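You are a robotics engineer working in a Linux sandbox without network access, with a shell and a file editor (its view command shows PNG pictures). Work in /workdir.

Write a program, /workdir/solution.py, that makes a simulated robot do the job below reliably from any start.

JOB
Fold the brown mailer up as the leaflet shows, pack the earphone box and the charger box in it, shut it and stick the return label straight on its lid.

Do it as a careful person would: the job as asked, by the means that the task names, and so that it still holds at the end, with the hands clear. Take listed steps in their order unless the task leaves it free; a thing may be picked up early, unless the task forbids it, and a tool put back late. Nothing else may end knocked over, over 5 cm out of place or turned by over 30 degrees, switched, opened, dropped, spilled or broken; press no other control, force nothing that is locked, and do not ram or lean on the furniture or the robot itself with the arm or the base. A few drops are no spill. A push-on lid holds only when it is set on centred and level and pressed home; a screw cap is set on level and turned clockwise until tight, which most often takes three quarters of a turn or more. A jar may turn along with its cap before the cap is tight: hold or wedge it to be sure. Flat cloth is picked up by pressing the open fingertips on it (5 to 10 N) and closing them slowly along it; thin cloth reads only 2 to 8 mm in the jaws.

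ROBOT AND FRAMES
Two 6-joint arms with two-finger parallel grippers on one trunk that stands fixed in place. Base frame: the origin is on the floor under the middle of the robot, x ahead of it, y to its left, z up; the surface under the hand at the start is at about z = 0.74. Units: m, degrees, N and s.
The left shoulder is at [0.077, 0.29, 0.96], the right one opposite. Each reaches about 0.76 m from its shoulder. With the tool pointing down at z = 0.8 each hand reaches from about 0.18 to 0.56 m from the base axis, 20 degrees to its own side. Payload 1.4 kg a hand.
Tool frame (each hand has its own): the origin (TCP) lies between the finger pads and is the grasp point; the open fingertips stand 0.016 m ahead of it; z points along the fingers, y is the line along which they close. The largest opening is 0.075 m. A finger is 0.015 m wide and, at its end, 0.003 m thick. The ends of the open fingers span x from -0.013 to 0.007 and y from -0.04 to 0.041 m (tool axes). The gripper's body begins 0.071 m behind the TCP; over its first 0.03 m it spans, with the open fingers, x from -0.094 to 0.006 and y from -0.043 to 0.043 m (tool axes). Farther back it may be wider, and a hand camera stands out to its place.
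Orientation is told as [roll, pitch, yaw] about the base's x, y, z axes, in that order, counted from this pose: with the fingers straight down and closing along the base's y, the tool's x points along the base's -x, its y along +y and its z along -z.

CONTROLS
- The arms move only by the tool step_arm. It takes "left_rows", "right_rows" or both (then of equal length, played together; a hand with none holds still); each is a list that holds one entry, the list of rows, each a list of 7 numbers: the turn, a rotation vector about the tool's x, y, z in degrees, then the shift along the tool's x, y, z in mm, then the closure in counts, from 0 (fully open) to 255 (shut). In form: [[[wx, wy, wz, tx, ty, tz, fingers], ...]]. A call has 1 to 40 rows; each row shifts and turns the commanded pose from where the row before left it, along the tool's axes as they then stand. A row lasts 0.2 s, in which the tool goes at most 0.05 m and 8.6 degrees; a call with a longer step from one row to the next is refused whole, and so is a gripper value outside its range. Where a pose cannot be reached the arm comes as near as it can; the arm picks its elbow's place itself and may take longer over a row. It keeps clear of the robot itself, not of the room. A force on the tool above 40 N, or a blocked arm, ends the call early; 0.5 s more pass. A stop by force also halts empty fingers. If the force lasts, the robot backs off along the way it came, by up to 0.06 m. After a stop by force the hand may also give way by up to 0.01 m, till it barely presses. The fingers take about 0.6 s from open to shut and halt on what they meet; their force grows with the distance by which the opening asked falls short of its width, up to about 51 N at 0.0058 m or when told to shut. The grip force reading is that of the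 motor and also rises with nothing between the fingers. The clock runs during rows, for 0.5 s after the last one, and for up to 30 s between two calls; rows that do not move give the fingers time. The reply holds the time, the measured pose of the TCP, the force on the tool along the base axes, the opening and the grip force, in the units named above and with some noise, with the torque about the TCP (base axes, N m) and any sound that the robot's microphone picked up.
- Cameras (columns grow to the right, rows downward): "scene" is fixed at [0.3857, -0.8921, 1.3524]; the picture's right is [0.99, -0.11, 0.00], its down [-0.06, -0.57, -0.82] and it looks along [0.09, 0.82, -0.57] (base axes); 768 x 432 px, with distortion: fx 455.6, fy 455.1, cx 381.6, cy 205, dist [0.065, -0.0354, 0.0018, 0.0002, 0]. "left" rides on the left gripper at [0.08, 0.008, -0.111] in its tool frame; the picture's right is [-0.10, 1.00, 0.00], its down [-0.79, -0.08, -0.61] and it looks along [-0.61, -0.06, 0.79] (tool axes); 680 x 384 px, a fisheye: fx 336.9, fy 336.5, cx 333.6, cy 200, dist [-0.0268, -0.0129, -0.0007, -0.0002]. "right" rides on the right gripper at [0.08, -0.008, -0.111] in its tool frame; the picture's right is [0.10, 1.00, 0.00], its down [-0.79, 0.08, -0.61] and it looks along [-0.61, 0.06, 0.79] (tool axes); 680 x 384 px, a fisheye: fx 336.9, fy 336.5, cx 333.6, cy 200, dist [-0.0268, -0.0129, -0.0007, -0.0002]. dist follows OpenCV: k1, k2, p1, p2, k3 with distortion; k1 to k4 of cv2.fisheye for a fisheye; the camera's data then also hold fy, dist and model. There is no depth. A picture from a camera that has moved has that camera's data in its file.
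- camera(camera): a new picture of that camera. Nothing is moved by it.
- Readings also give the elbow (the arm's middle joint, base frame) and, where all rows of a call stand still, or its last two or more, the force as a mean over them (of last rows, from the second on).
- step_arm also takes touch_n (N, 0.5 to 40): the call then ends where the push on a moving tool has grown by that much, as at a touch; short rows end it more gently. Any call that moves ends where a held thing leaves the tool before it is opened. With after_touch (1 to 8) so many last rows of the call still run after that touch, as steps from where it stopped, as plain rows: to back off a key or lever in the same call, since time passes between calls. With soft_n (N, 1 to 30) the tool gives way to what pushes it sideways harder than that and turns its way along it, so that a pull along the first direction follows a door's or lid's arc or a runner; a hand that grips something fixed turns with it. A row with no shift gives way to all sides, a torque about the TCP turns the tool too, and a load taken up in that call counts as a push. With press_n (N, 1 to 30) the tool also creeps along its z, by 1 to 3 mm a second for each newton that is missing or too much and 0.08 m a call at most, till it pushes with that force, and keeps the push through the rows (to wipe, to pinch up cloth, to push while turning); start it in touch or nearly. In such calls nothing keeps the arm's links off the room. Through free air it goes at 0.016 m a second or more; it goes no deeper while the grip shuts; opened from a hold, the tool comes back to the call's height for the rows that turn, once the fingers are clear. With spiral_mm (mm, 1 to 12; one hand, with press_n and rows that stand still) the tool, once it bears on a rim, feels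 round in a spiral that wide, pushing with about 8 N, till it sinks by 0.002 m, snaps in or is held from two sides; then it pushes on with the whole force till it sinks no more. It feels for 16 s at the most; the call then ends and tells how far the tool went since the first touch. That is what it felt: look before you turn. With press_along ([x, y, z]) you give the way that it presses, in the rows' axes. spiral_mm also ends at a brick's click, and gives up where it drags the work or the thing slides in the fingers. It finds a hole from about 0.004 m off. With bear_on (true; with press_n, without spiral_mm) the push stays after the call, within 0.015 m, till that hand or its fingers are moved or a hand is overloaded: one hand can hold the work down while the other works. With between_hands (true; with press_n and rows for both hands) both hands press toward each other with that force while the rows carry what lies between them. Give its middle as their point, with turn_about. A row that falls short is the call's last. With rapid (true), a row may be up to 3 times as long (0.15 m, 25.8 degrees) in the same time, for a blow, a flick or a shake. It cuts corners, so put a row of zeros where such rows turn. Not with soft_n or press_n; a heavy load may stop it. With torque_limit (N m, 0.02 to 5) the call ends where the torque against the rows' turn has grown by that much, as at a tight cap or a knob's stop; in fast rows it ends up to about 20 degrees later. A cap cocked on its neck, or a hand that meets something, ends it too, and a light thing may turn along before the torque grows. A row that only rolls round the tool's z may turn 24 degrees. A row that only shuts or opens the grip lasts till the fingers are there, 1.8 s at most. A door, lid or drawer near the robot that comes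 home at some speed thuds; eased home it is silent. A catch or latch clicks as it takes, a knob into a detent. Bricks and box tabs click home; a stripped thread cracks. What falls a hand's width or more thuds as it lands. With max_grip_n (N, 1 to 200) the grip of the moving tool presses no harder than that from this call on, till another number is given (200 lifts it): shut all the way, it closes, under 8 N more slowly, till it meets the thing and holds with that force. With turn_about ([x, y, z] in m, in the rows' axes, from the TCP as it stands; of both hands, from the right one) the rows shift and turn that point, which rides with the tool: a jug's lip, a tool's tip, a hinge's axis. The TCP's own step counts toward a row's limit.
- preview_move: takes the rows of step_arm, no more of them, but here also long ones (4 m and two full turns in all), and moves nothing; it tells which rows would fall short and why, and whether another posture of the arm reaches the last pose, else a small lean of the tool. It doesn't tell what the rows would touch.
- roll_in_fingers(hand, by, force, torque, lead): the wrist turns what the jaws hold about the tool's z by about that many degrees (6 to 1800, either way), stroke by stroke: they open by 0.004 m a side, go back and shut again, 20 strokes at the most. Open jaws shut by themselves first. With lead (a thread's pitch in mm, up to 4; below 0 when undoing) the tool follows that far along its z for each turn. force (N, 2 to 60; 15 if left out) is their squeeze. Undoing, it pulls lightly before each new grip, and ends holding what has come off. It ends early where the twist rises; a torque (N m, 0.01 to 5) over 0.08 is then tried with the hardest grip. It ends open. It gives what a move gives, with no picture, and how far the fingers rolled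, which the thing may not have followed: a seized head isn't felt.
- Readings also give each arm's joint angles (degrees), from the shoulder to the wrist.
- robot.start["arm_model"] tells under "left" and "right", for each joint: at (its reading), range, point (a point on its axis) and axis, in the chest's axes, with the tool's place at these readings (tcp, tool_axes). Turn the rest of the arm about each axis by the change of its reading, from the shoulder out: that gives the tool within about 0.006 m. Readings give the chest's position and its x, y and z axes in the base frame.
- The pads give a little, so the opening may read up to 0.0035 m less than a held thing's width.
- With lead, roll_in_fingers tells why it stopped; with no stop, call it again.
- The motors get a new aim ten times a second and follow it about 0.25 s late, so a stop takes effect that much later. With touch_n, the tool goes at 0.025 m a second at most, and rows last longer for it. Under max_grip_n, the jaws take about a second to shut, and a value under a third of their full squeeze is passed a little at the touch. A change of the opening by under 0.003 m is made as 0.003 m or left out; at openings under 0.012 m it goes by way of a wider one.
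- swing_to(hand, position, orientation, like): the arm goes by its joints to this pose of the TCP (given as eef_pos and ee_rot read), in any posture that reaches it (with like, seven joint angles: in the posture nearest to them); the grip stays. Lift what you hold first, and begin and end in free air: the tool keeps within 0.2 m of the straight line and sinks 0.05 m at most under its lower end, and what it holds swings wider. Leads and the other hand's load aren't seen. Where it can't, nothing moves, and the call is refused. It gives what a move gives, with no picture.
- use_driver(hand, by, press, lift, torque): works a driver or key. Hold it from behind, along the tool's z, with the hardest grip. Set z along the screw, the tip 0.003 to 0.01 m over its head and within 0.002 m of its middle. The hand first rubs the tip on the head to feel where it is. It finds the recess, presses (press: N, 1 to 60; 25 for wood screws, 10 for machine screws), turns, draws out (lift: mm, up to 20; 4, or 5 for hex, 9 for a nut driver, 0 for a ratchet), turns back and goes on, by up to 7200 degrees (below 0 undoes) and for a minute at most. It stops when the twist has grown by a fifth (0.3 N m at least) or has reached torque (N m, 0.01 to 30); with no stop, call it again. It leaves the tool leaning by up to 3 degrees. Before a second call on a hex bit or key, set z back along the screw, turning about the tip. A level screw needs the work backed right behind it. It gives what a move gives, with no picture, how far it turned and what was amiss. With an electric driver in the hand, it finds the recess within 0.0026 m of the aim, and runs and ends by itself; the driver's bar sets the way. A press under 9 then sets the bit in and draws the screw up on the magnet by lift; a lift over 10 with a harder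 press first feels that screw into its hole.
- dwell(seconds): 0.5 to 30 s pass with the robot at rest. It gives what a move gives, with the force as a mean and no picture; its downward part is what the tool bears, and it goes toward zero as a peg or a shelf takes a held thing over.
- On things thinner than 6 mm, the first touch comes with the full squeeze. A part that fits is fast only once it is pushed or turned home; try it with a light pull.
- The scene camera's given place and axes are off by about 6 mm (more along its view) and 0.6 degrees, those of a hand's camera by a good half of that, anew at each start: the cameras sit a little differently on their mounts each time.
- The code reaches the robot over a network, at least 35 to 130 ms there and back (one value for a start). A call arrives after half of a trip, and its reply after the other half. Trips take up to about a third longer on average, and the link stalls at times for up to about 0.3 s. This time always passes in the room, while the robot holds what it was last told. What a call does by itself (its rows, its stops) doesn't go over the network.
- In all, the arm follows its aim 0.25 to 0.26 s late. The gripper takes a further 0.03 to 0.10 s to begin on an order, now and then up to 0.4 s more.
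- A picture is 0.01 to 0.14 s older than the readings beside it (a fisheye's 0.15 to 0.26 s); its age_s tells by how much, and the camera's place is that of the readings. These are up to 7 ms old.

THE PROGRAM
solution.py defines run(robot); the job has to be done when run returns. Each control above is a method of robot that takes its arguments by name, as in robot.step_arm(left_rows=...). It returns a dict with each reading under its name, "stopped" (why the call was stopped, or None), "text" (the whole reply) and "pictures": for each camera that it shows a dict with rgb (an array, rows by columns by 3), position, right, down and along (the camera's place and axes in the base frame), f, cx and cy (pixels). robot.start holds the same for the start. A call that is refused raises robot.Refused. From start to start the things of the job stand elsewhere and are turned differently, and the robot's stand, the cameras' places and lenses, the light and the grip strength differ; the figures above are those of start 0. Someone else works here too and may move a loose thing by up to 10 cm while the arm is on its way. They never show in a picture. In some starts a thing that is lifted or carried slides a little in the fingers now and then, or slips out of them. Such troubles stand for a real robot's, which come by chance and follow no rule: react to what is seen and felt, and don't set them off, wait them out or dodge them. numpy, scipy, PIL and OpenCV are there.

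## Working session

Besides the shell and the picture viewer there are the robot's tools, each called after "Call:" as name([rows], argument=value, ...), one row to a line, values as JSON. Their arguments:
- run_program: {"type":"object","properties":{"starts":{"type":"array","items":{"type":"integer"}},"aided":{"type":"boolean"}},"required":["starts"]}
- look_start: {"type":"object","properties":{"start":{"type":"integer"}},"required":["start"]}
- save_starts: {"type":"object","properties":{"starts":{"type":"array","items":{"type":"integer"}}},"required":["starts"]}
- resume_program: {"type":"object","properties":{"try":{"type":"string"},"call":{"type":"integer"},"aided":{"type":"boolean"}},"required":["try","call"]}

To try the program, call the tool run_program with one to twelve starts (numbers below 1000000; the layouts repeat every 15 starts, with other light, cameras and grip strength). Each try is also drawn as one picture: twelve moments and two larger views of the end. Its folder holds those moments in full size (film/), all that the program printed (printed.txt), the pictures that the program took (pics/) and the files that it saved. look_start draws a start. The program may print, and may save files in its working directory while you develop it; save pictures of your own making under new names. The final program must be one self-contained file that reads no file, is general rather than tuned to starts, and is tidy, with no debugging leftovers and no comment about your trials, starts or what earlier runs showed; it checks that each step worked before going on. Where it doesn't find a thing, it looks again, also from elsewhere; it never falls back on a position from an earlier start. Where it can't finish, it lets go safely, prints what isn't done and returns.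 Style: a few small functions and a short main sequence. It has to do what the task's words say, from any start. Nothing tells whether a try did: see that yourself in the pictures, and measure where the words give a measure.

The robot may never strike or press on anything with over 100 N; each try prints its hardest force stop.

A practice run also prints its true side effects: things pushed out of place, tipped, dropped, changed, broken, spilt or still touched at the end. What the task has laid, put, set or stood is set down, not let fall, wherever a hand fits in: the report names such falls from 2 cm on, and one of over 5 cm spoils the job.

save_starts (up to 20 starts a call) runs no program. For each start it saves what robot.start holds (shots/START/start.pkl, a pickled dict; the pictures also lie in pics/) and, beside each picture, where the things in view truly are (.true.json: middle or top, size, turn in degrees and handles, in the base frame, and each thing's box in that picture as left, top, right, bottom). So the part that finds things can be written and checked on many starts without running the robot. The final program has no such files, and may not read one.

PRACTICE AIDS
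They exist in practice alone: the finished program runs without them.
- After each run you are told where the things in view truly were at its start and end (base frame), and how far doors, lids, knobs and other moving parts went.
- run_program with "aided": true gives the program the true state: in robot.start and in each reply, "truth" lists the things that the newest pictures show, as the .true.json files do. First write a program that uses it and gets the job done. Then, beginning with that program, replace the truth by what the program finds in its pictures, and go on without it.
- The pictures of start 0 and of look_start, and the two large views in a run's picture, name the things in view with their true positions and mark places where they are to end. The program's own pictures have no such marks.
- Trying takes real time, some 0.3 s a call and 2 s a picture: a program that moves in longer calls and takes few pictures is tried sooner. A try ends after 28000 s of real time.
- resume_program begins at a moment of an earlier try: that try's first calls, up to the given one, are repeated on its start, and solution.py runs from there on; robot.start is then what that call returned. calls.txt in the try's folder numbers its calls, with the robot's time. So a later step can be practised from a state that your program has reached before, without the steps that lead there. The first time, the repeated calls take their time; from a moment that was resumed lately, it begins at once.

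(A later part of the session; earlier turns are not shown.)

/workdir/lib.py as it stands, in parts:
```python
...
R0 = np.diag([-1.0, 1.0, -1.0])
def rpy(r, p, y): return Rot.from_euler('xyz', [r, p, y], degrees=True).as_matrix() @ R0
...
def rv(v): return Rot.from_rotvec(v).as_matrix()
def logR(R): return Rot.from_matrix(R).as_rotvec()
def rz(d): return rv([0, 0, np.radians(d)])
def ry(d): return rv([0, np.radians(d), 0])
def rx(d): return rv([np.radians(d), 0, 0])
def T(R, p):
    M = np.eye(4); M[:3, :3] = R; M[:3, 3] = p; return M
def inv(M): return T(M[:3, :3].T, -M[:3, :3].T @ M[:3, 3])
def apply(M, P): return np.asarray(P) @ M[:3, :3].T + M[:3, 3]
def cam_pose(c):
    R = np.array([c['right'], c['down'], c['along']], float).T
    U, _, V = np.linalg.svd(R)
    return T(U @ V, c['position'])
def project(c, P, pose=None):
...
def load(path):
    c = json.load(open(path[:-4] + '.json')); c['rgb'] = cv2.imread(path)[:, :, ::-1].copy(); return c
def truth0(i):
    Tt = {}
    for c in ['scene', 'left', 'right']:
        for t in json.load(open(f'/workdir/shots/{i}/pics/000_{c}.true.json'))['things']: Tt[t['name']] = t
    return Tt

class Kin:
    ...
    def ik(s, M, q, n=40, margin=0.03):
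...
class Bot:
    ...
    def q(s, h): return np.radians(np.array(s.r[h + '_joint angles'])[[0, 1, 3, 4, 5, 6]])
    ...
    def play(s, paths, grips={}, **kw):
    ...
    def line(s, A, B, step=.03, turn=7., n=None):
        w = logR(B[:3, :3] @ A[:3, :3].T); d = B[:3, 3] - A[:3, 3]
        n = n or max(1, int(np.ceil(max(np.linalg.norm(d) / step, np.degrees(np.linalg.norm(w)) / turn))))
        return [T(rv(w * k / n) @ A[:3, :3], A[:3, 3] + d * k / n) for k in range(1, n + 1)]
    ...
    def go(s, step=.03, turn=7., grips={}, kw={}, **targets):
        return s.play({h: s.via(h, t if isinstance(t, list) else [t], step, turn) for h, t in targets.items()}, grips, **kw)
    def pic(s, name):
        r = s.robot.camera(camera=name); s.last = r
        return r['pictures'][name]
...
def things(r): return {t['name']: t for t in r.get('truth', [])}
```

View /workdir/pics/a.png

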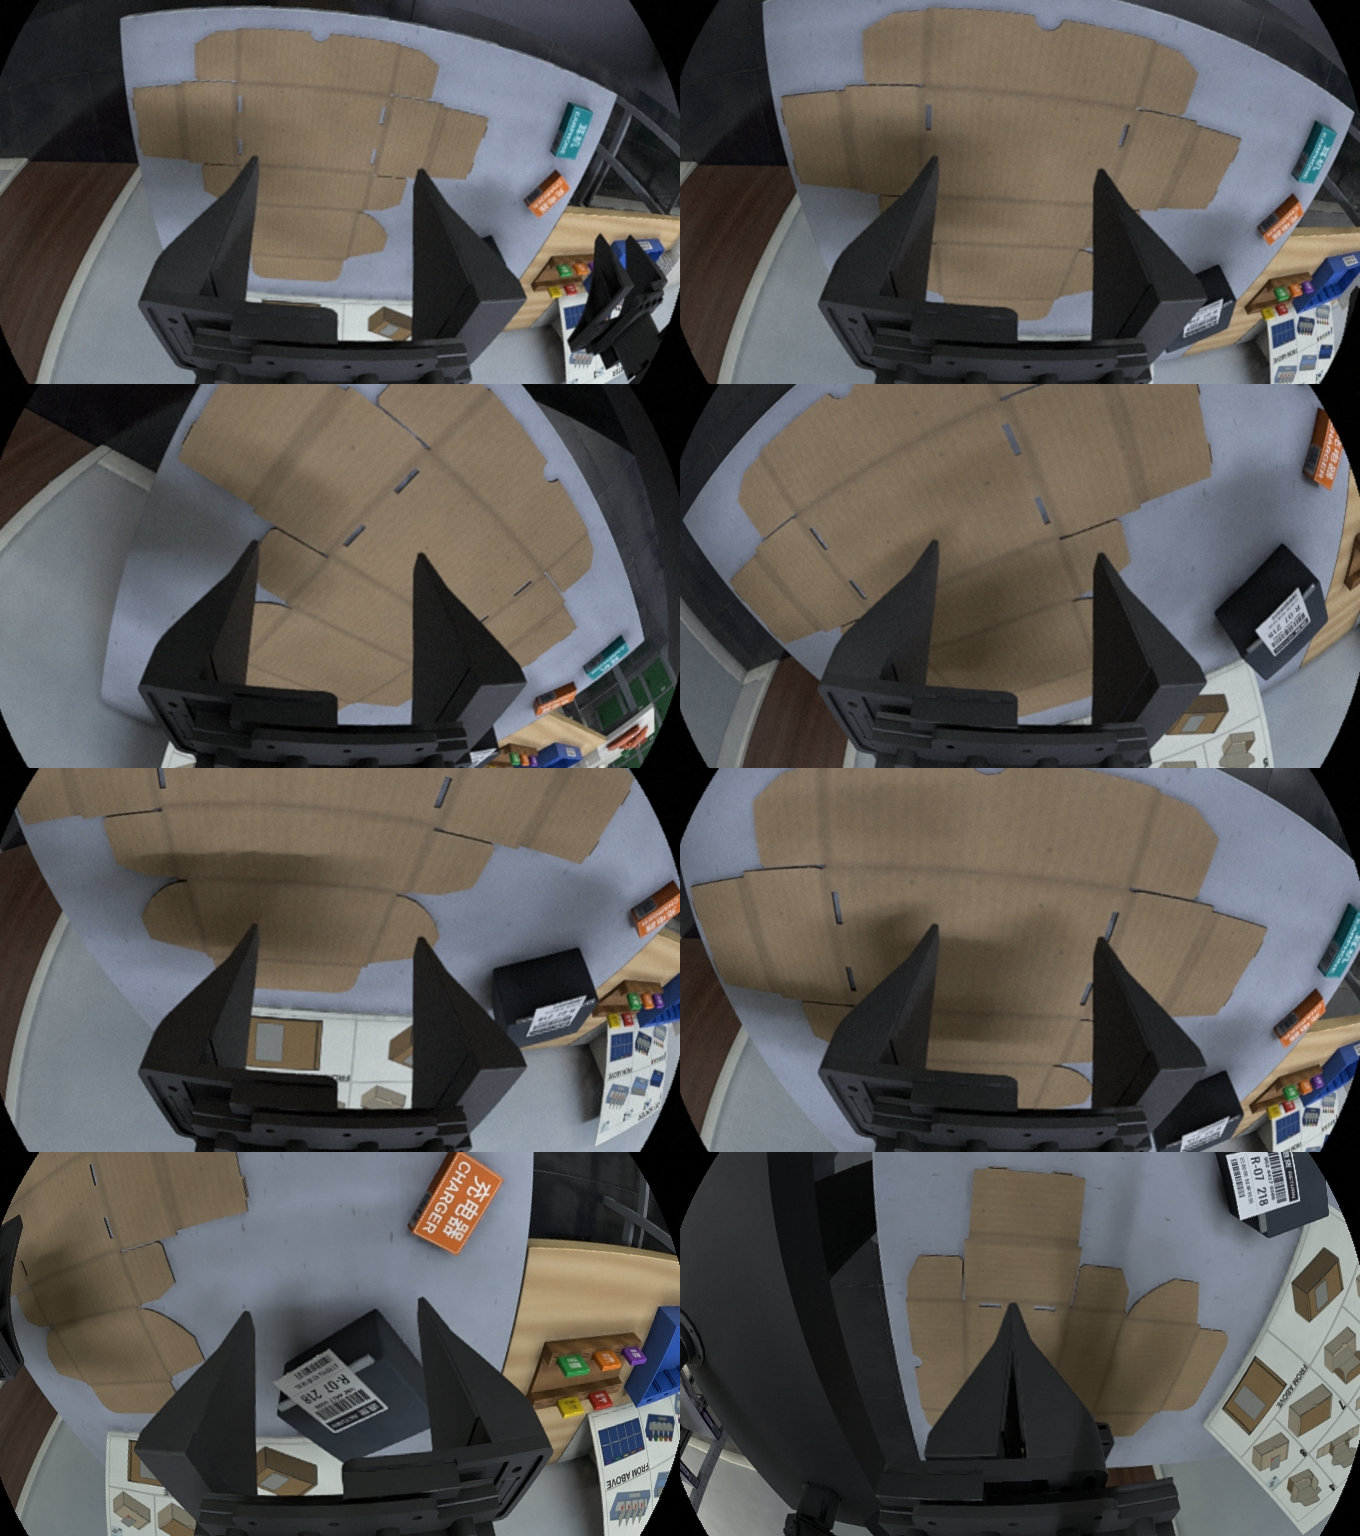

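```bash
cd /workdir && python3 -c "
import cv2,numpy as np
a=cv2.imread('runs/004_start8/pics/021_scene.png'); b=cv2.imread('runs/004_start8/pics/036_scene.png')
f=lambda im: (255*(im/255.)**.55).astype(np.uint8)
cv2.imwrite('pics/a.png',np.hstack([cv2.resize(f(a[0:380,200:480]),None,fx=2.6,fy=2.6,interpolation=cv2.INTER_CUBIC),cv2.resize(f(b[0:380,200:480]),None,fx=2.6,fy=2.6,interpolation=cv2.INTER_CUBIC)]))
"
```

```text
(no output)
```

View /workdir/pics/a.png

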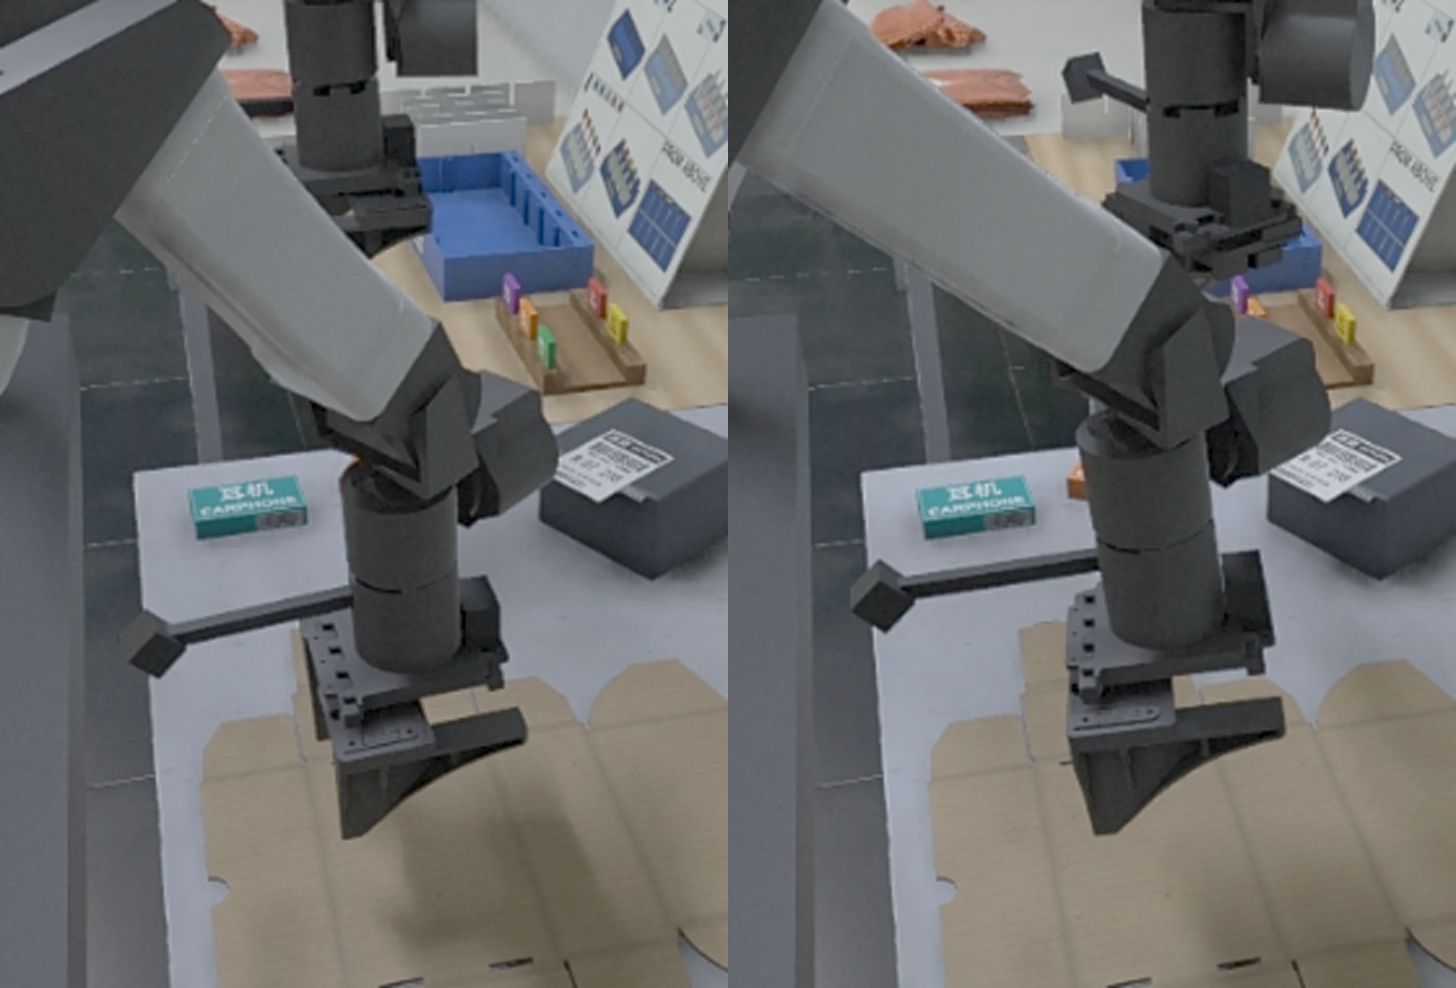

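```bash
cd /workdir && cat > t.py <<'E'
from lib import *
L=pickle.load(open('runs/004_start8/log.pkl','rb'))
Mm=T(rz(-90.65),[.3462,-.1188,.74])
def rect(c,Mm,pose=None,z=.003,s=.0008,X=(-.28,.28),Y=(-.16,.33)):
    xs=np.arange(X[0],X[1],s); ys=np.arange(Y[1],Y[0],-s)
    G=np.stack(np.meshgrid(xs,ys),-1).reshape(-1,2)
    uv=project(c,apply(Mm,np.c_[G,np.full(len(G),z)]),pose).reshape(len(ys),len(xs),2).astype(np.float32)
    im=cv2.remap(c['rgb'][:,:,::-1],uv[...,0],uv[...,1],cv2.INTER_CUBIC)
    f=lambda x,y:(int((x/1000-X[0])/s),int((Y[1]-y/1000)/s))
    for x in [-233,-167,-160,-93,93,160,167,233]: cv2.line(im,f(x,-56),f(x,56),(0,255,0),1)
    for y in [-123,-56.5,56.5,123.5,233.5]: cv2.line(im,f(-90,y),f(90,y),(0,255,0),1)
    return im
if __name__=='__main__':
    ims=[rect(L[i][1],Mm) for i in [0,2,3,6]]
    cv2.imwrite('pics/a.png',cv2.convertScaleAbs(np.vstack([np.hstack(ims[:2]),np.hstack(ims[2:])]),alpha=1.3))
E
python3 t.py
```

```text
(no output)
```

View /workdir/pics/a.png

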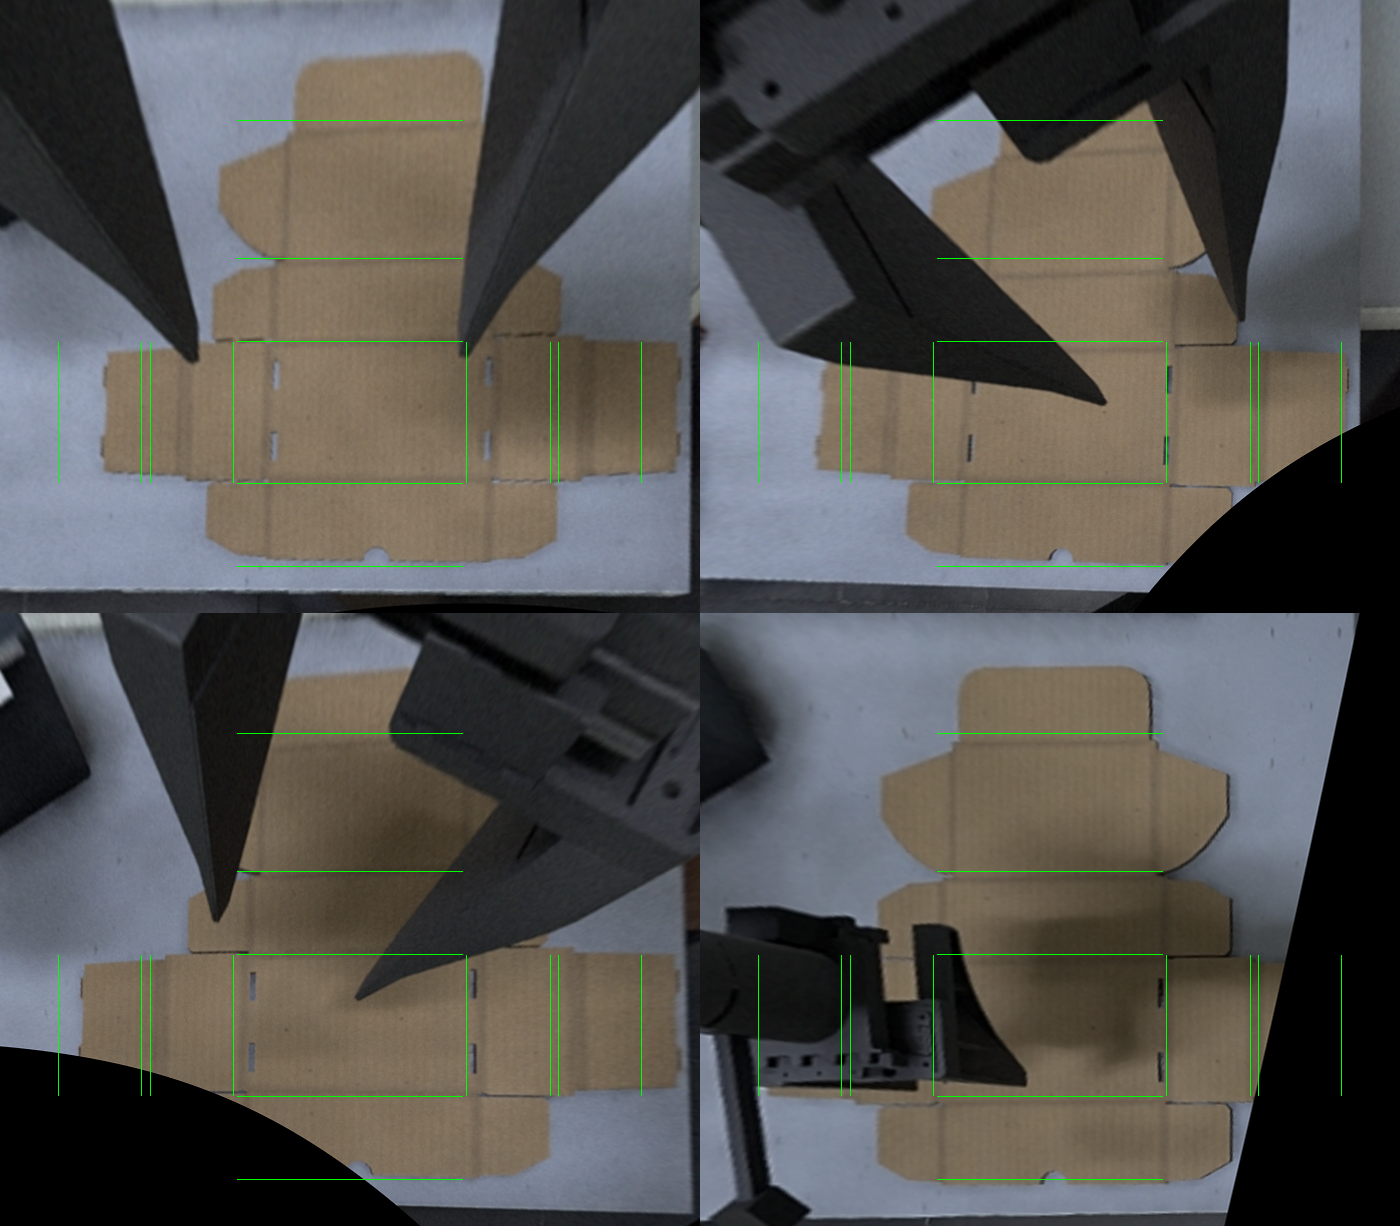

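```bash
cd /workdir && cat > vis.py <<'E'
from lib import *
HALF=[(0,-113),(7,-116),(10,-123),(90,-123),(115,-121),(140,-108),(140,-60),(137,-58),(93,-58),(93,-56.5),(167,-56.5),(167,-53),(231,-52),(231,52),(167,53),(167,56.5),(93,56.5),(93,58),(137,58),(140,60),(140,108),(115,121),(90,122),(84,124),(105,133),(122,150),(139,177),(139,206),(84,227),(82,233),(77,234),(77,278),(73,288),(62,293),(0,293)]
def outline(half=HALF):
    h=np.array(half,float)/1000
    return np.vstack([h,h[-2:0:-1]*[-1,1]])
def samples(poly,step=.005):
    P=[];N=[]
    for a,b in zip(poly,np.roll(poly,-1,0)):
        L=np.linalg.norm(b-a)
        if L<.008: continue
        n=max(1,int(L/step)); d=(b-a)/L
        for k in range(n):
            p=a+(b-a)*(k+.5)/n; nn=np.array([d[1],-d[0]])
            if cv2.pointPolygonTest(poly.astype(np.float32)*1000,tuple((p+nn*.005)*1000),False)<0: P.append(p);N.append(nn)
    return np.array(P),np.array(N)
def warm(rgb):
    f=cv2.GaussianBlur(rgb.astype(np.float32),(0,0),.7)
    return (f[...,0]-f[...,2])/(f.sum(2)+15), f.sum(2)/3
def samp(im,uv): 
    return cv2.remap(im,uv[...,0].astype(np.float32),uv[...,1].astype(np.float32),cv2.INTER_LINEAR,borderValue=float('nan'))
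def fit(c,X,P,N,reach=(30,20,12,8,5,4,4),prior=None):
    # X: camera pose in blank frame
    W,V=warm(c['rgb'])
    for R in reach:
        uv=project(c,P,X); n=project(c,P+N*.001,X)-uv
        t=project(c,P+np.cross(N,[0,0,1])*.001,X)-uv; t/=np.linalg.norm(t,axis=1,keepdims=True)
        n=n-t*(n*t).sum(1)[:,None]; n/=np.linalg.norm(n,axis=1,keepdims=True)
        s=np.arange(-R-3,R+3.01,.5)
        G=uv[:,None]+n[:,None]*s[None,:,None]
        w=samp(W,G); v=samp(V,G)
        g=np.nan_to_num(w[:,4:-8]-w[:,8:-4])*(v[:,12:]>.5*v[:,:-12])*(w[:,:-12]>.04)*(w[:,12:]<.03)
        k=g.argmax(1); i=np.arange(len(P)); ok=(g[i,k]>.04)&(k>0)&(k<g.shape[1]-1)
        k=np.clip(k,1,g.shape[1]-2); a,b,d=g[i,k-1],g[i,k],g[i,k+1]
        off=s[6:-6][k]+.25*(a-d)/np.minimum(a-2*b+d,-1e-6)
        tgt=uv+n*off[:,None]
        for it in range(4):
            r=((project(c,P,X)-tgt)*n).sum(1)
            J=np.zeros((len(P),6))
            for j in range(6):
                e=np.zeros(6); e[j]=1e-5
                J[:,j]=(((project(c,P,X@T(rv(e[3:]),e[:3]))-tgt)*n).sum(1)-r)/1e-5
            wt=ok/(1+(r/max(.7,R/5))**2)
            D=np.diag([1/.02**2]*3+[1/.05**2]*3)*max(1,R/3)**2
            e=-np.linalg.solve(J.T@(J*wt[:,None])+D,J.T@(wt*r))
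            X=X@T(rv(e[3:]),e[:3])
    return X,ok.sum(),np.median(np.abs(r[ok]))
E
cat > t2.py <<'E'
from vis import *
from t import rect,Mm,L
P,N=samples(outline()); P=np.c_[P,np.full(len(P),.003)]; N=np.c_[N,np.zeros(len(N))]
acc=[]
def add(c,Mm):
    X0=inv(Mm)@cam_pose(c)
    X,n,e=fit(c,X0,P,N)
    D=inv(X0)@X
    print(c['model'],n,round(e,2),D[:3,3]*1000,np.degrees(logR(D[:3,:3])))
    return X
ims=[]
for i in [0,1,2,3,4,5,6]:
    c=L[i][1]; X=add(c,Mm)
    ims.append(rect(c,np.eye(4),X,s=.0004,X=(-.25,.25),Y=(-.14,.31)))
for i in range(15):
    c=load(f'shots/{i}/pics/000_scene.png'); m=truth0(i)['brown mailer']
    X=add(c,T(rz(m['yaw']),[*m['centre'][:2],.74]))
    im=rect(c,np.eye(4),X,s=.0004,X=(-.25,.25),Y=(-.14,.31)); ims.append(im)
A=np.array(ims); A=np.concatenate([A,A[:,:,::-1]])
B=np.percentile(A,65,axis=0).astype(np.uint8)
cv2.imwrite('pics/a.png',cv2.convertScaleAbs(B,alpha=1.5))
E
sed -i 's/^    for x in \[-233/    if 0:\n      for x in [-233/; s/^    for y in \[-123/      for y in [-123/' t.py; python3 t2.py
```

```text
fisheye 284 0.47 [ -4.3951 -11.3648  -9.1573] [-1.765   3.7495  1.1634]
fisheye 222 0.46 [-3.7664 -9.3124 -8.5135] [-2.2275  3.3382  1.0457]
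fisheye 161 0.43 [-2.197  -8.6289 -7.0403] [-3.7622  1.7045 -0.3861]
fisheye 158 0.41 [-11.9821  -2.4373  -9.2844] [0.0657 3.7236 1.6917]
fisheye 188 0.52 [-7.5352 -5.8673 -9.7304] [-1.7659  3.3745  1.0887]
fisheye 180 0.69 [-8.7859 -8.055  -7.736 ] [-2.1479  3.4083  1.2873]
radial 239 0.45 [-5.643  -8.4082 -0.0533] [-0.3072  0.5948 -0.1044]
radial 315 0.34 [-1.2457  6.9304 -3.446 ] [0.1003 0.1214 0.3186]
radial 306 0.47 [14.7456 -8.5314 -2.344 ] [-0.2732 -0.5939 -0.008 ]
radial 301 0.44 [4.5509 2.7085 6.6764] [0.982  0.1344 0.3325]
radial 288 0.35 [19.5942 10.0945 -1.53  ] [ 0.2989 -0.6449 -0.3911]
radial 234 0.47 [ -0.3489 -23.1897   1.7223] [-1.1188 -0.157   0.0805]
radial 240 0.31 [ 0.8246 12.9774 11.3297] [ 0.5462  0.3248 -0.3084]
radial 313 0.3 [-3.8882 -4.1842 -2.706 ] [-0.2004 -0.336  -0.1326]
radial 269 0.35 [-13.8741   7.1339   8.5194] [ 0.0737  0.0169 -0.0123]
radial 277 0.44 [-9.5174 -7.7147 -0.4617] [-0.2691  0.9129  0.1161]
radial 291 0.43 [-19.3848 -11.2563   2.5631] [-0.5049  1.4558  0.1627]
radial 299 0.39 [-3.1216 -5.4886  2.5119] [-0.4789  0.6643 -1.0196]
radial 289 0.33 [ -3.946   -6.3995 -11.4352] [-0.5366 -0.1994 -0.6801]
radial 246 0.35 [  4.722  -15.7118  -3.8133] [-0.2503 -0.15    0.5326]
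radial 258 0.39 [-10.461   -9.1872  12.4313] [-0.4914 -0.2715 -0.1984]
radial 263 0.27 [-17.0201 -27.6743  -4.55  ] [-0.318   0.4221 -0.364 ]
```

View /workdir/pics/a.png

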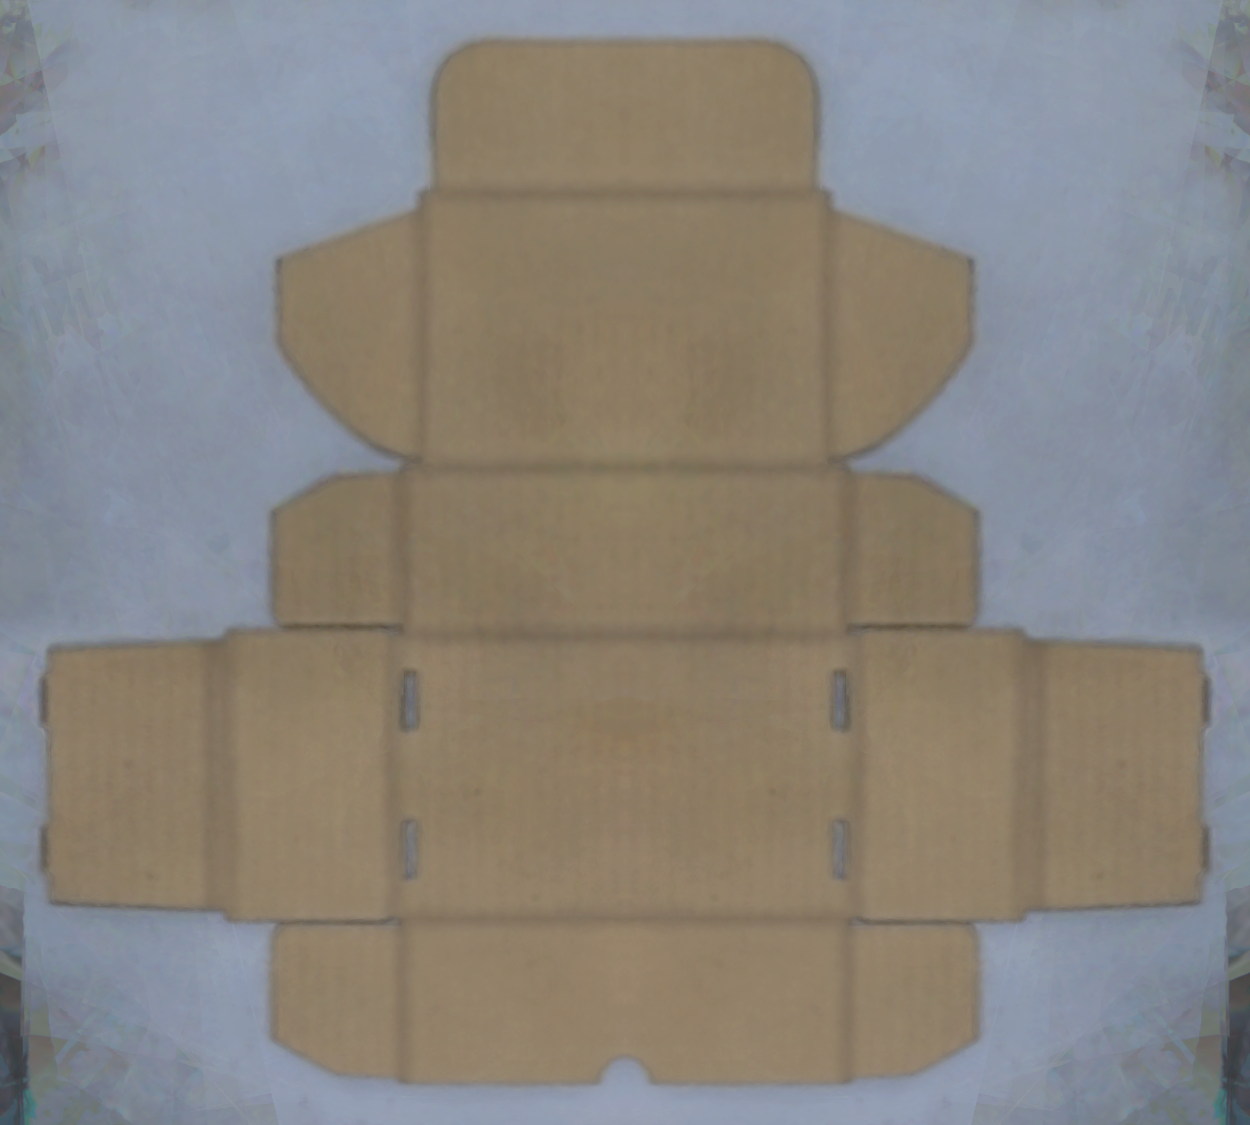

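```bash
cd /workdir && python3 - <<'E'
s=open('vis.py').read()
import re
s=re.sub(r'HALF=\[.*\]\n','HALF=[(0,-112.5),(7,-115.5),(10,-123),(90,-123),(90.5,-120.5),(116,-120),(141,-105.5),(141,-62.5),(138,-59.5),(93,-59.5),(93,-58),(160,-58),(160.5,-54.5),(230.5,-51),(230.5,-40),(233.5,-39),(233.5,-21),(230.5,-20),(230.5,20),(233.5,21),(233.5,39),(230.5,40),(230.5,51),(160.5,54.5),(160,58),(93,58),(93,59.5),(138,59.5),(141,62.5),(141,105.5),(116,120),(90.5,120.5),(84,126),(102,133),(122,150),(139,173),(139,206),(83,226),(82.5,234),(77,234),(77,275),(74,285),(67,292),(57,294.5),(0,294.5)]\n',s)
open('vis.py','w').write(s)
E
cat > solution.py <<'E'
import sys,time; sys.path.insert(0,'/workdir')
from lib import *
def run(robot):
    b=Bot(robot); log=[]; t0=time.time()
    rng=np.random.default_rng(1)
    m=things(robot.start)['brown mailer']; c=np.array(m['centre'])
    def snap(n):
        b.play({n:[b.cmd[n]]})
        cc=b.pic(n); log.append((n,cc,dict(b.r),b.cmd[n].copy()))
    b.go(left=T(rpy(0,0,0),[.25,.3,.97]),step=.045,turn=8)
    for h in ['right','left']:
        k=b.kin[h]; n=0
        while n<(22 if h=='right' else 14):
            p=c+rng.uniform([-.15,-.12,.09],[.05,.15,.2])
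            az=np.degrees(np.arctan2(p[1]-k.pt[0][1],p[0]-k.pt[0][0]))
            R=rz(az)@ry(rng.uniform(-35,10))@rx(rng.uniform(-30,30))@rz(rng.uniform(-70,70))@R0
            M=T(R,p); q,e=k.ik(M,b.q(h),margin=.1)
            cam=apply(M,[.08,0,-.111]); d=R@[-.55,0,.83]; hit=cam+d*(.74-cam[2])/d[2]
            if e>1e-3 or np.linalg.norm(hit-c)>.12 or d[2]>-.5: continue
            n+=1; b.go(**{h:M},step=.045,turn=8); snap(h)
        if h=='right': b.go(right=T(rpy(0,0,-30),[.25,-.42,.97]),step=.045,turn=8)
    print(time.time()-t0, t0, b.r['t'])
    pickle.dump((robot.start,log),open('log.pkl','wb'))
E
```

```text
(no output)
```

Call:
run_program(starts=[8,4,13], aided=true)

```text
start 8: the program ran to its end; ended at 109 s after 110 calls; force stops 0; side effects: none; picture: runs/005_start8/film.png
truly, at the start (base frame, m): brown mailer middle [0.346, -0.119, 0.741], turned -91.0 degrees; earphone box middle [0.285, 0.273, 0.749], turned 2.0 degrees; brown mailer inside top [0.35, -0.119, 0.743], turned -91.0 degrees; charger box middle [0.406, 0.283, 0.75], turned -30.0 degrees; return label middle [0.547, 0.166, 0.815], turned -59.0 degrees; brown mailer left inner wall middle [0.348, 0.081, 0.741], turned to 0.0 degrees (shut 90.0, open 0.0); brown mailer front wall middle [0.256, -0.118, 0.741], turned to 0.0 degrees (shut 90.0, open 0.0); brown mailer left wall top middle [0.348, 0.045, 0.741], turned to 0.0 degrees (shut 90.0, open 0.0); brown mailer left front ear middle [0.259, -0.003, 0.741], turned to -0.0 degrees (shut 90.0, open 0.0); brown mailer left outer wall middle [0.347, 0.008, 0.741], turned to -0.0 degrees (shut 90.0, open 0.0); brown mailer right front ear middle [0.257, -0.233, 0.741], turned to -0.0 degrees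 (shut 90.0, open 0.0); label feeder middle [0.582, 0.187, 0.777], turned -59.0 degrees; brown mailer right outer wall middle [0.345, -0.246, 0.741], turned to -0.0 degrees (shut 90.0, open 0.0); brown mailer back wall middle [0.436, -0.12, 0.741], turned to -0.0 degrees (shut 90.0, open 0.0); brown mailer left back ear middle [0.436, -0.005, 0.741], turned to 0.0 degrees (shut 90.0, open 0.0); brown mailer right wall top middle [0.345, -0.283, 0.741], turned to 0.0 degrees (shut 90.0, open 0.0)
truly, at the end (base frame, m): brown mailer middle [0.346, -0.119, 0.741], turned -91.0 degrees; earphone box middle [0.285, 0.273, 0.749], turned 2.0 degrees; brown mailer inside top [0.35, -0.119, 0.743], turned -91.0 degrees; return label middle [0.547, 0.166, 0.815], turned -59.0 degrees; brown mailer left front ear middle [0.259, -0.003, 0.741], turned to -0.0 degrees (shut 90.0, open 0.0); brown mailer front wall middle [0.256, -0.118, 0.741], turned to 0.0 degrees (shut 90.0, open 0.0); brown mailer left outer wall middle [0.347, 0.008, 0.741], turned to -0.0 degrees (shut 90.0, open 0.0); brown mailer left wall top middle [0.348, 0.045, 0.741], turned to 0.0 degrees (shut 90.0, open 0.0); brown mailer left inner wall middle [0.348, 0.081, 0.741], turned to 0.0 degrees (shut 90.0, open 0.0); brown mailer right front ear middle [0.257, -0.233, 0.741], turned to -0.0 degrees (shut 90.0, open 0.0); brown mailer left back ear middle [0.436, -0.005, 0.741], turned to 0.0 degrees (shut 90.0, open 0.0); brown mailer back wall middle [0.436, -0.12, 0.741], turned to -0.0 degrees (shut 90.0, open 0.0); brown mailer right inner wall middle [0.344, -0.319, 0.741], turned to 0.0 degrees (shut 90.0, open 0.0); brown mailer right outer wall middle [0.345, -0.246, 0.741], turned to -0.0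 degrees (shut 90.0, open 0.0); brown mailer right wall top middle [0.345, -0.283, 0.741], turned to 0.0 degrees (shut 90.0, open 0.0); brown mailer right back ear middle [0.434, -0.235, 0.741], turned to 0.0 degrees (shut 90.0, open 0.0)
truly, parts that move: brown mailer left inner wall turns from 90 (shut) to 0 (open) degrees: 0 at the start, 0 to 0 on the way, 0 at the end; brown mailer front wall turns from 90 (shut) to 0 (open) degrees: 0 at the start, 0 to 0 on the way, 0 at the end; brown mailer left wall top turns from 90 (shut) to 0 (open) degrees: 0 at the start, 0 to 0 on the way, 0 at the end; brown mailer left front ear turns from 90 (shut) to 0 (open) degrees: -0 at the start, -0 to -0 on the way, -0 at the end; brown mailer left outer wall turns from 90 (shut) to 0 (open) degrees: -0 at the start, -0 to -0 on the way, -0 at the end; brown mailer right front ear turns from 90 (shut) to 0 (open) degrees: -0 at the start, -0 to -0 on the way, -0 at the end; brown mailer right outer wall turns from 90 (shut) to 0 (open) degrees: -0 at the start, -0 to -0 on the way, -0 at the end; brown mailer back wall turns from 90 (shut) to 0 (open) degrees: -0 at the start, -0 to -0 on the way, -0 at the end
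176.07428765296936 1798354782.3782806 108.4

start 4: the program ran to its end; ended at 111 s after 110 calls; force stops 0; side effects: none; picture: runs/005_start4/film.png
truly, at the start (base frame, m): brown mailer middle [0.382, -0.039, 0.741], turned -83.0 degrees; earphone box middle [0.483, 0.298, 0.749], turned 139.0 degrees; brown mailer inside top [0.386, -0.039, 0.743], turned -83.0 degrees; charger box middle [0.584, 0.175, 0.75], turned -110.0 degrees; return label middle [0.659, 0.264, 0.815], turned -93.0 degrees; brown mailer front wall middle [0.293, -0.05, 0.741], turned to -0.0 degrees (shut 90.0, open 0.0); brown mailer right front ear middle [0.307, -0.164, 0.741], turned to -0.0 degrees (shut 90.0, open 0.0); brown mailer right outer wall middle [0.396, -0.165, 0.741], turned to -0.0 degrees (shut 90.0, open 0.0); brown mailer right wall top middle [0.4, -0.202, 0.741], turned to 0.0 degrees (shut 90.0, open 0.0); brown mailer back wall middle [0.471, -0.029, 0.741], turned to -0.0 degrees (shut 90.0, open 0.0); brown mailer left front ear middle [0.28, 0.065, 0.741], turned to -0.0 degrees (shut 90.0, open 0.0); brown mailer right back ear middle [0.483, -0.143, 0.741], turned to 0.0 degrees (shut 90.0, open 0.0); brown mailer right inner wall middle [0.405, -0.238, 0.741], turned to 0.0 degrees (shut 90.0, open 0.0); brown mailer left outer wall middle [0.367, 0.087, 0.741], turned to -0.0 degrees (shut 90.0, open 0.0); brown mailer left wall top middle [0.363, 0.124, 0.741], turned to 0.0 degrees (shut 90.0, open 0.0); brown mailer left back ear middle [0.457, 0.085, 0.741], turned to 0.0 degrees (shut 90.0, open 0.0)
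truly, at the end (base frame, m): brown mailer middle [0.382, -0.039, 0.741], turned -83.0 degrees; earphone box middle [0.483, 0.298, 0.749], turned 139.0 degrees; brown mailer inside top [0.386, -0.039, 0.743], turned -83.0 degrees; charger box middle [0.584, 0.175, 0.75], turned -110.0 degrees; return label middle [0.659, 0.264, 0.815], turned -93.0 degrees; brown mailer front wall middle [0.293, -0.05, 0.741], turned to -0.0 degrees (shut 90.0, open 0.0); brown mailer left front ear middle [0.28, 0.065, 0.741], turned to -0.0 degrees (shut 90.0, open 0.0); brown mailer left outer wall middle [0.367, 0.087, 0.741], turned to -0.0 degrees (shut 90.0, open 0.0); brown mailer left wall top middle [0.363, 0.124, 0.741], turned to 0.0 degrees (shut 90.0, open 0.0); brown mailer right front ear middle [0.307, -0.164, 0.741], turned to -0.0 degrees (shut 90.0, open 0.0); brown mailer left inner wall middle [0.359, 0.16, 0.741], turned to 0.0 degrees (shut 90.0, open 0.0); brown mailer back wall middle [0.471, -0.029, 0.741], turned to -0.0 degrees (shut 90.0, open 0.0); brown mailer right outer wall middle [0.396, -0.165, 0.741], turned to -0.0 degrees (shut 90.0, open 0.0); brown mailer left back ear middle [0.457, 0.085, 0.741], turned to 0.0 degrees (shut 90.0, open 0.0); brown mailer right wall top middle [0.4, -0.202, 0.741], turned to 0.0 degrees (shut 90.0, open 0.0); brown mailer right back ear middle [0.483, -0.143, 0.741], turned to 0.0 degrees (shut 90.0, open 0.0)
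truly, parts that move: brown mailer front wall turns from 90 (shut) to 0 (open) degrees: -0 at the start, -0 to -0 on the way, -0 at the end; brown mailer right front ear turns from 90 (shut) to 0 (open) degrees: -0 at the start, -0 to -0 on the way, -0 at the end; brown mailer right outer wall turns from 90 (shut) to 0 (open) degrees: -0 at the start, -0 to -0 on the way, -0 at the end; brown mailer right wall top turns from 90 (shut) to 0 (open) degrees: 0 at the start, 0 to 0 on the way, 0 at the end; brown mailer back wall turns from 90 (shut) to 0 (open) degrees: -0 at the start, -0 to -0 on the way, -0 at the end; brown mailer left front ear turns from 90 (shut) to 0 (open) degrees: -0 at the start, -0 to -0 on the way, -0 at the end; brown mailer right back ear turns from 90 (shut) to 0 (open) degrees: 0 at the start, 0 to 0 on the way, 0 at the end; brown mailer right inner wall turns from 90 (shut) to 0 (open) degrees: 0 at the start, 0 to 0 on the way, 0 at the end
180.9602746963501 1798354779.5018528 110.4

start 13: the program ran to its end; ended at 103 s after 110 calls; force stops 0; side effects: none; picture: runs/005_start13/film.png
truly, at the start (base frame, m): brown mailer middle [0.267, -0.1, 0.741], turned -60.0 degrees; earphone box middle [0.33, 0.166, 0.749], turned 152.0 degrees; brown mailer inside top [0.27, -0.098, 0.743], turned -60.0 degrees; charger box middle [0.275, 0.266, 0.75], turned 148.0 degrees; return label middle [0.49, 0.195, 0.815], turned -73.0 degrees; brown mailer left lid wing middle [0.369, 0.081, 0.741], turned to 0.0 degrees (shut 90.0, open 0.0); brown mailer back wall middle [0.345, -0.055, 0.741], turned to -0.0 degrees (shut 90.0, open 0.0); brown mailer left outer wall middle [0.204, 0.011, 0.741], turned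 to -0.0 degrees (shut 90.0, open 0.0); brown mailer left back ear middle [0.287, 0.044, 0.741], turned to 0.0 degrees (shut 90.0, open 0.0); label feeder middle [0.529, 0.207, 0.777], turned -73.0 degrees; brown mailer left wall top middle [0.186, 0.043, 0.741], turned to 0.0 degrees (shut 90.0, open 0.0); brown mailer front wall middle [0.189, -0.144, 0.741], turned to 0.0 degrees (shut 90.0, open 0.0); brown mailer left front ear middle [0.133, -0.043, 0.741], turned to -0.0 degrees (shut 90.0, open 0.0); brown mailer lid middle [0.422, -0.012, 0.741], turned to -0.0 degrees (shut 90.0, open 0.0); brown mailer left inner wall middle [0.168, 0.074, 0.741], turned to 0.0 degrees (shut 90.0, open 0.0); brown mailer right back ear middle [0.401, -0.156, 0.741], turned to 0.0 degrees (shut 90.0, open 0.0)
truly, at the end (base frame, m): brown mailer middle [0.267, -0.1, 0.741], turned -60.0 degrees; earphone box middle [0.33, 0.166, 0.749], turned 152.0 degrees; brown mailer inside top [0.27, -0.098, 0.743], turned -60.0 degrees; charger box middle [0.275, 0.266, 0.75], turned 148.0 degrees; return label middle [0.49, 0.195, 0.815], turned -73.0 degrees; brown mailer left front ear middle [0.133, -0.043, 0.741], turned to -0.0 degrees (shut 90.0, open 0.0); brown mailer left outer wall middle [0.204, 0.011, 0.741], turned to -0.0 degrees (shut 90.0, open 0.0); brown mailer front wall middle [0.189, -0.144, 0.741], turned to 0.0 degrees (shut 90.0, open 0.0); brown mailer left wall top middle [0.186, 0.043, 0.741], turned to 0.0 degrees (shut 90.0, open 0.0); brown mailer right inner wall middle [0.365, -0.274, 0.741], turned to 0.0 degrees (shut 90.0, open 0.0); brown mailer left inner wall middle [0.168, 0.074, 0.741], turned to 0.0 degrees (shut 90.0, open 0.0); brown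 mailer right wall top middle [0.348, -0.242, 0.741], turned to 0.0 degrees (shut 90.0, open 0.0); brown mailer left back ear middle [0.287, 0.044, 0.741], turned to 0.0 degrees (shut 90.0, open 0.0); brown mailer back wall middle [0.345, -0.055, 0.741], turned to -0.0 degrees (shut 90.0, open 0.0); brown mailer right front ear middle [0.246, -0.244, 0.741], turned to -0.0 degrees (shut 90.0, open 0.0); brown mailer right outer wall middle [0.329, -0.21, 0.741], turned to -0.0 degrees (shut 90.0, open 0.0)
truly, parts that move: brown mailer left lid wing turns from 90 (shut) to 0 (open) degrees: 0 at the start, 0 to 0 on the way, 0 at the end; brown mailer back wall turns from 90 (shut) to 0 (open) degrees: -0 at the start, -0 to -0 on the way, -0 at the end; brown mailer left outer wall turns from 90 (shut) to 0 (open) degrees: -0 at the start, -0 to -0 on the way, -0 at the end; brown mailer left back ear turns from 90 (shut) to 0 (open) degrees: 0 at the start, 0 to 0 on the way, 0 at the end; brown mailer left wall top turns from 90 (shut) to 0 (open) degrees: 0 at the start, 0 to 0 on the way, 0 at the end; brown mailer front wall turns from 90 (shut) to 0 (open) degrees: 0 at the start, 0 to 0 on the way, 0 at the end; brown mailer left front ear turns from 90 (shut) to 0 (open) degrees: -0 at the start, -0 to -0 on the way, -0 at the end; brown mailer lid turns from 90 (shut) to 0 (open) degrees: -0 at the start, -0 to -0 on the way, -0 at the end
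175.73771119117737 1798354779.502663 102.7
```

```bash
ls /workdir/runs
```

```text
002_start8
003_start8
004_start8
005_start13
005_start4
005_start8
```

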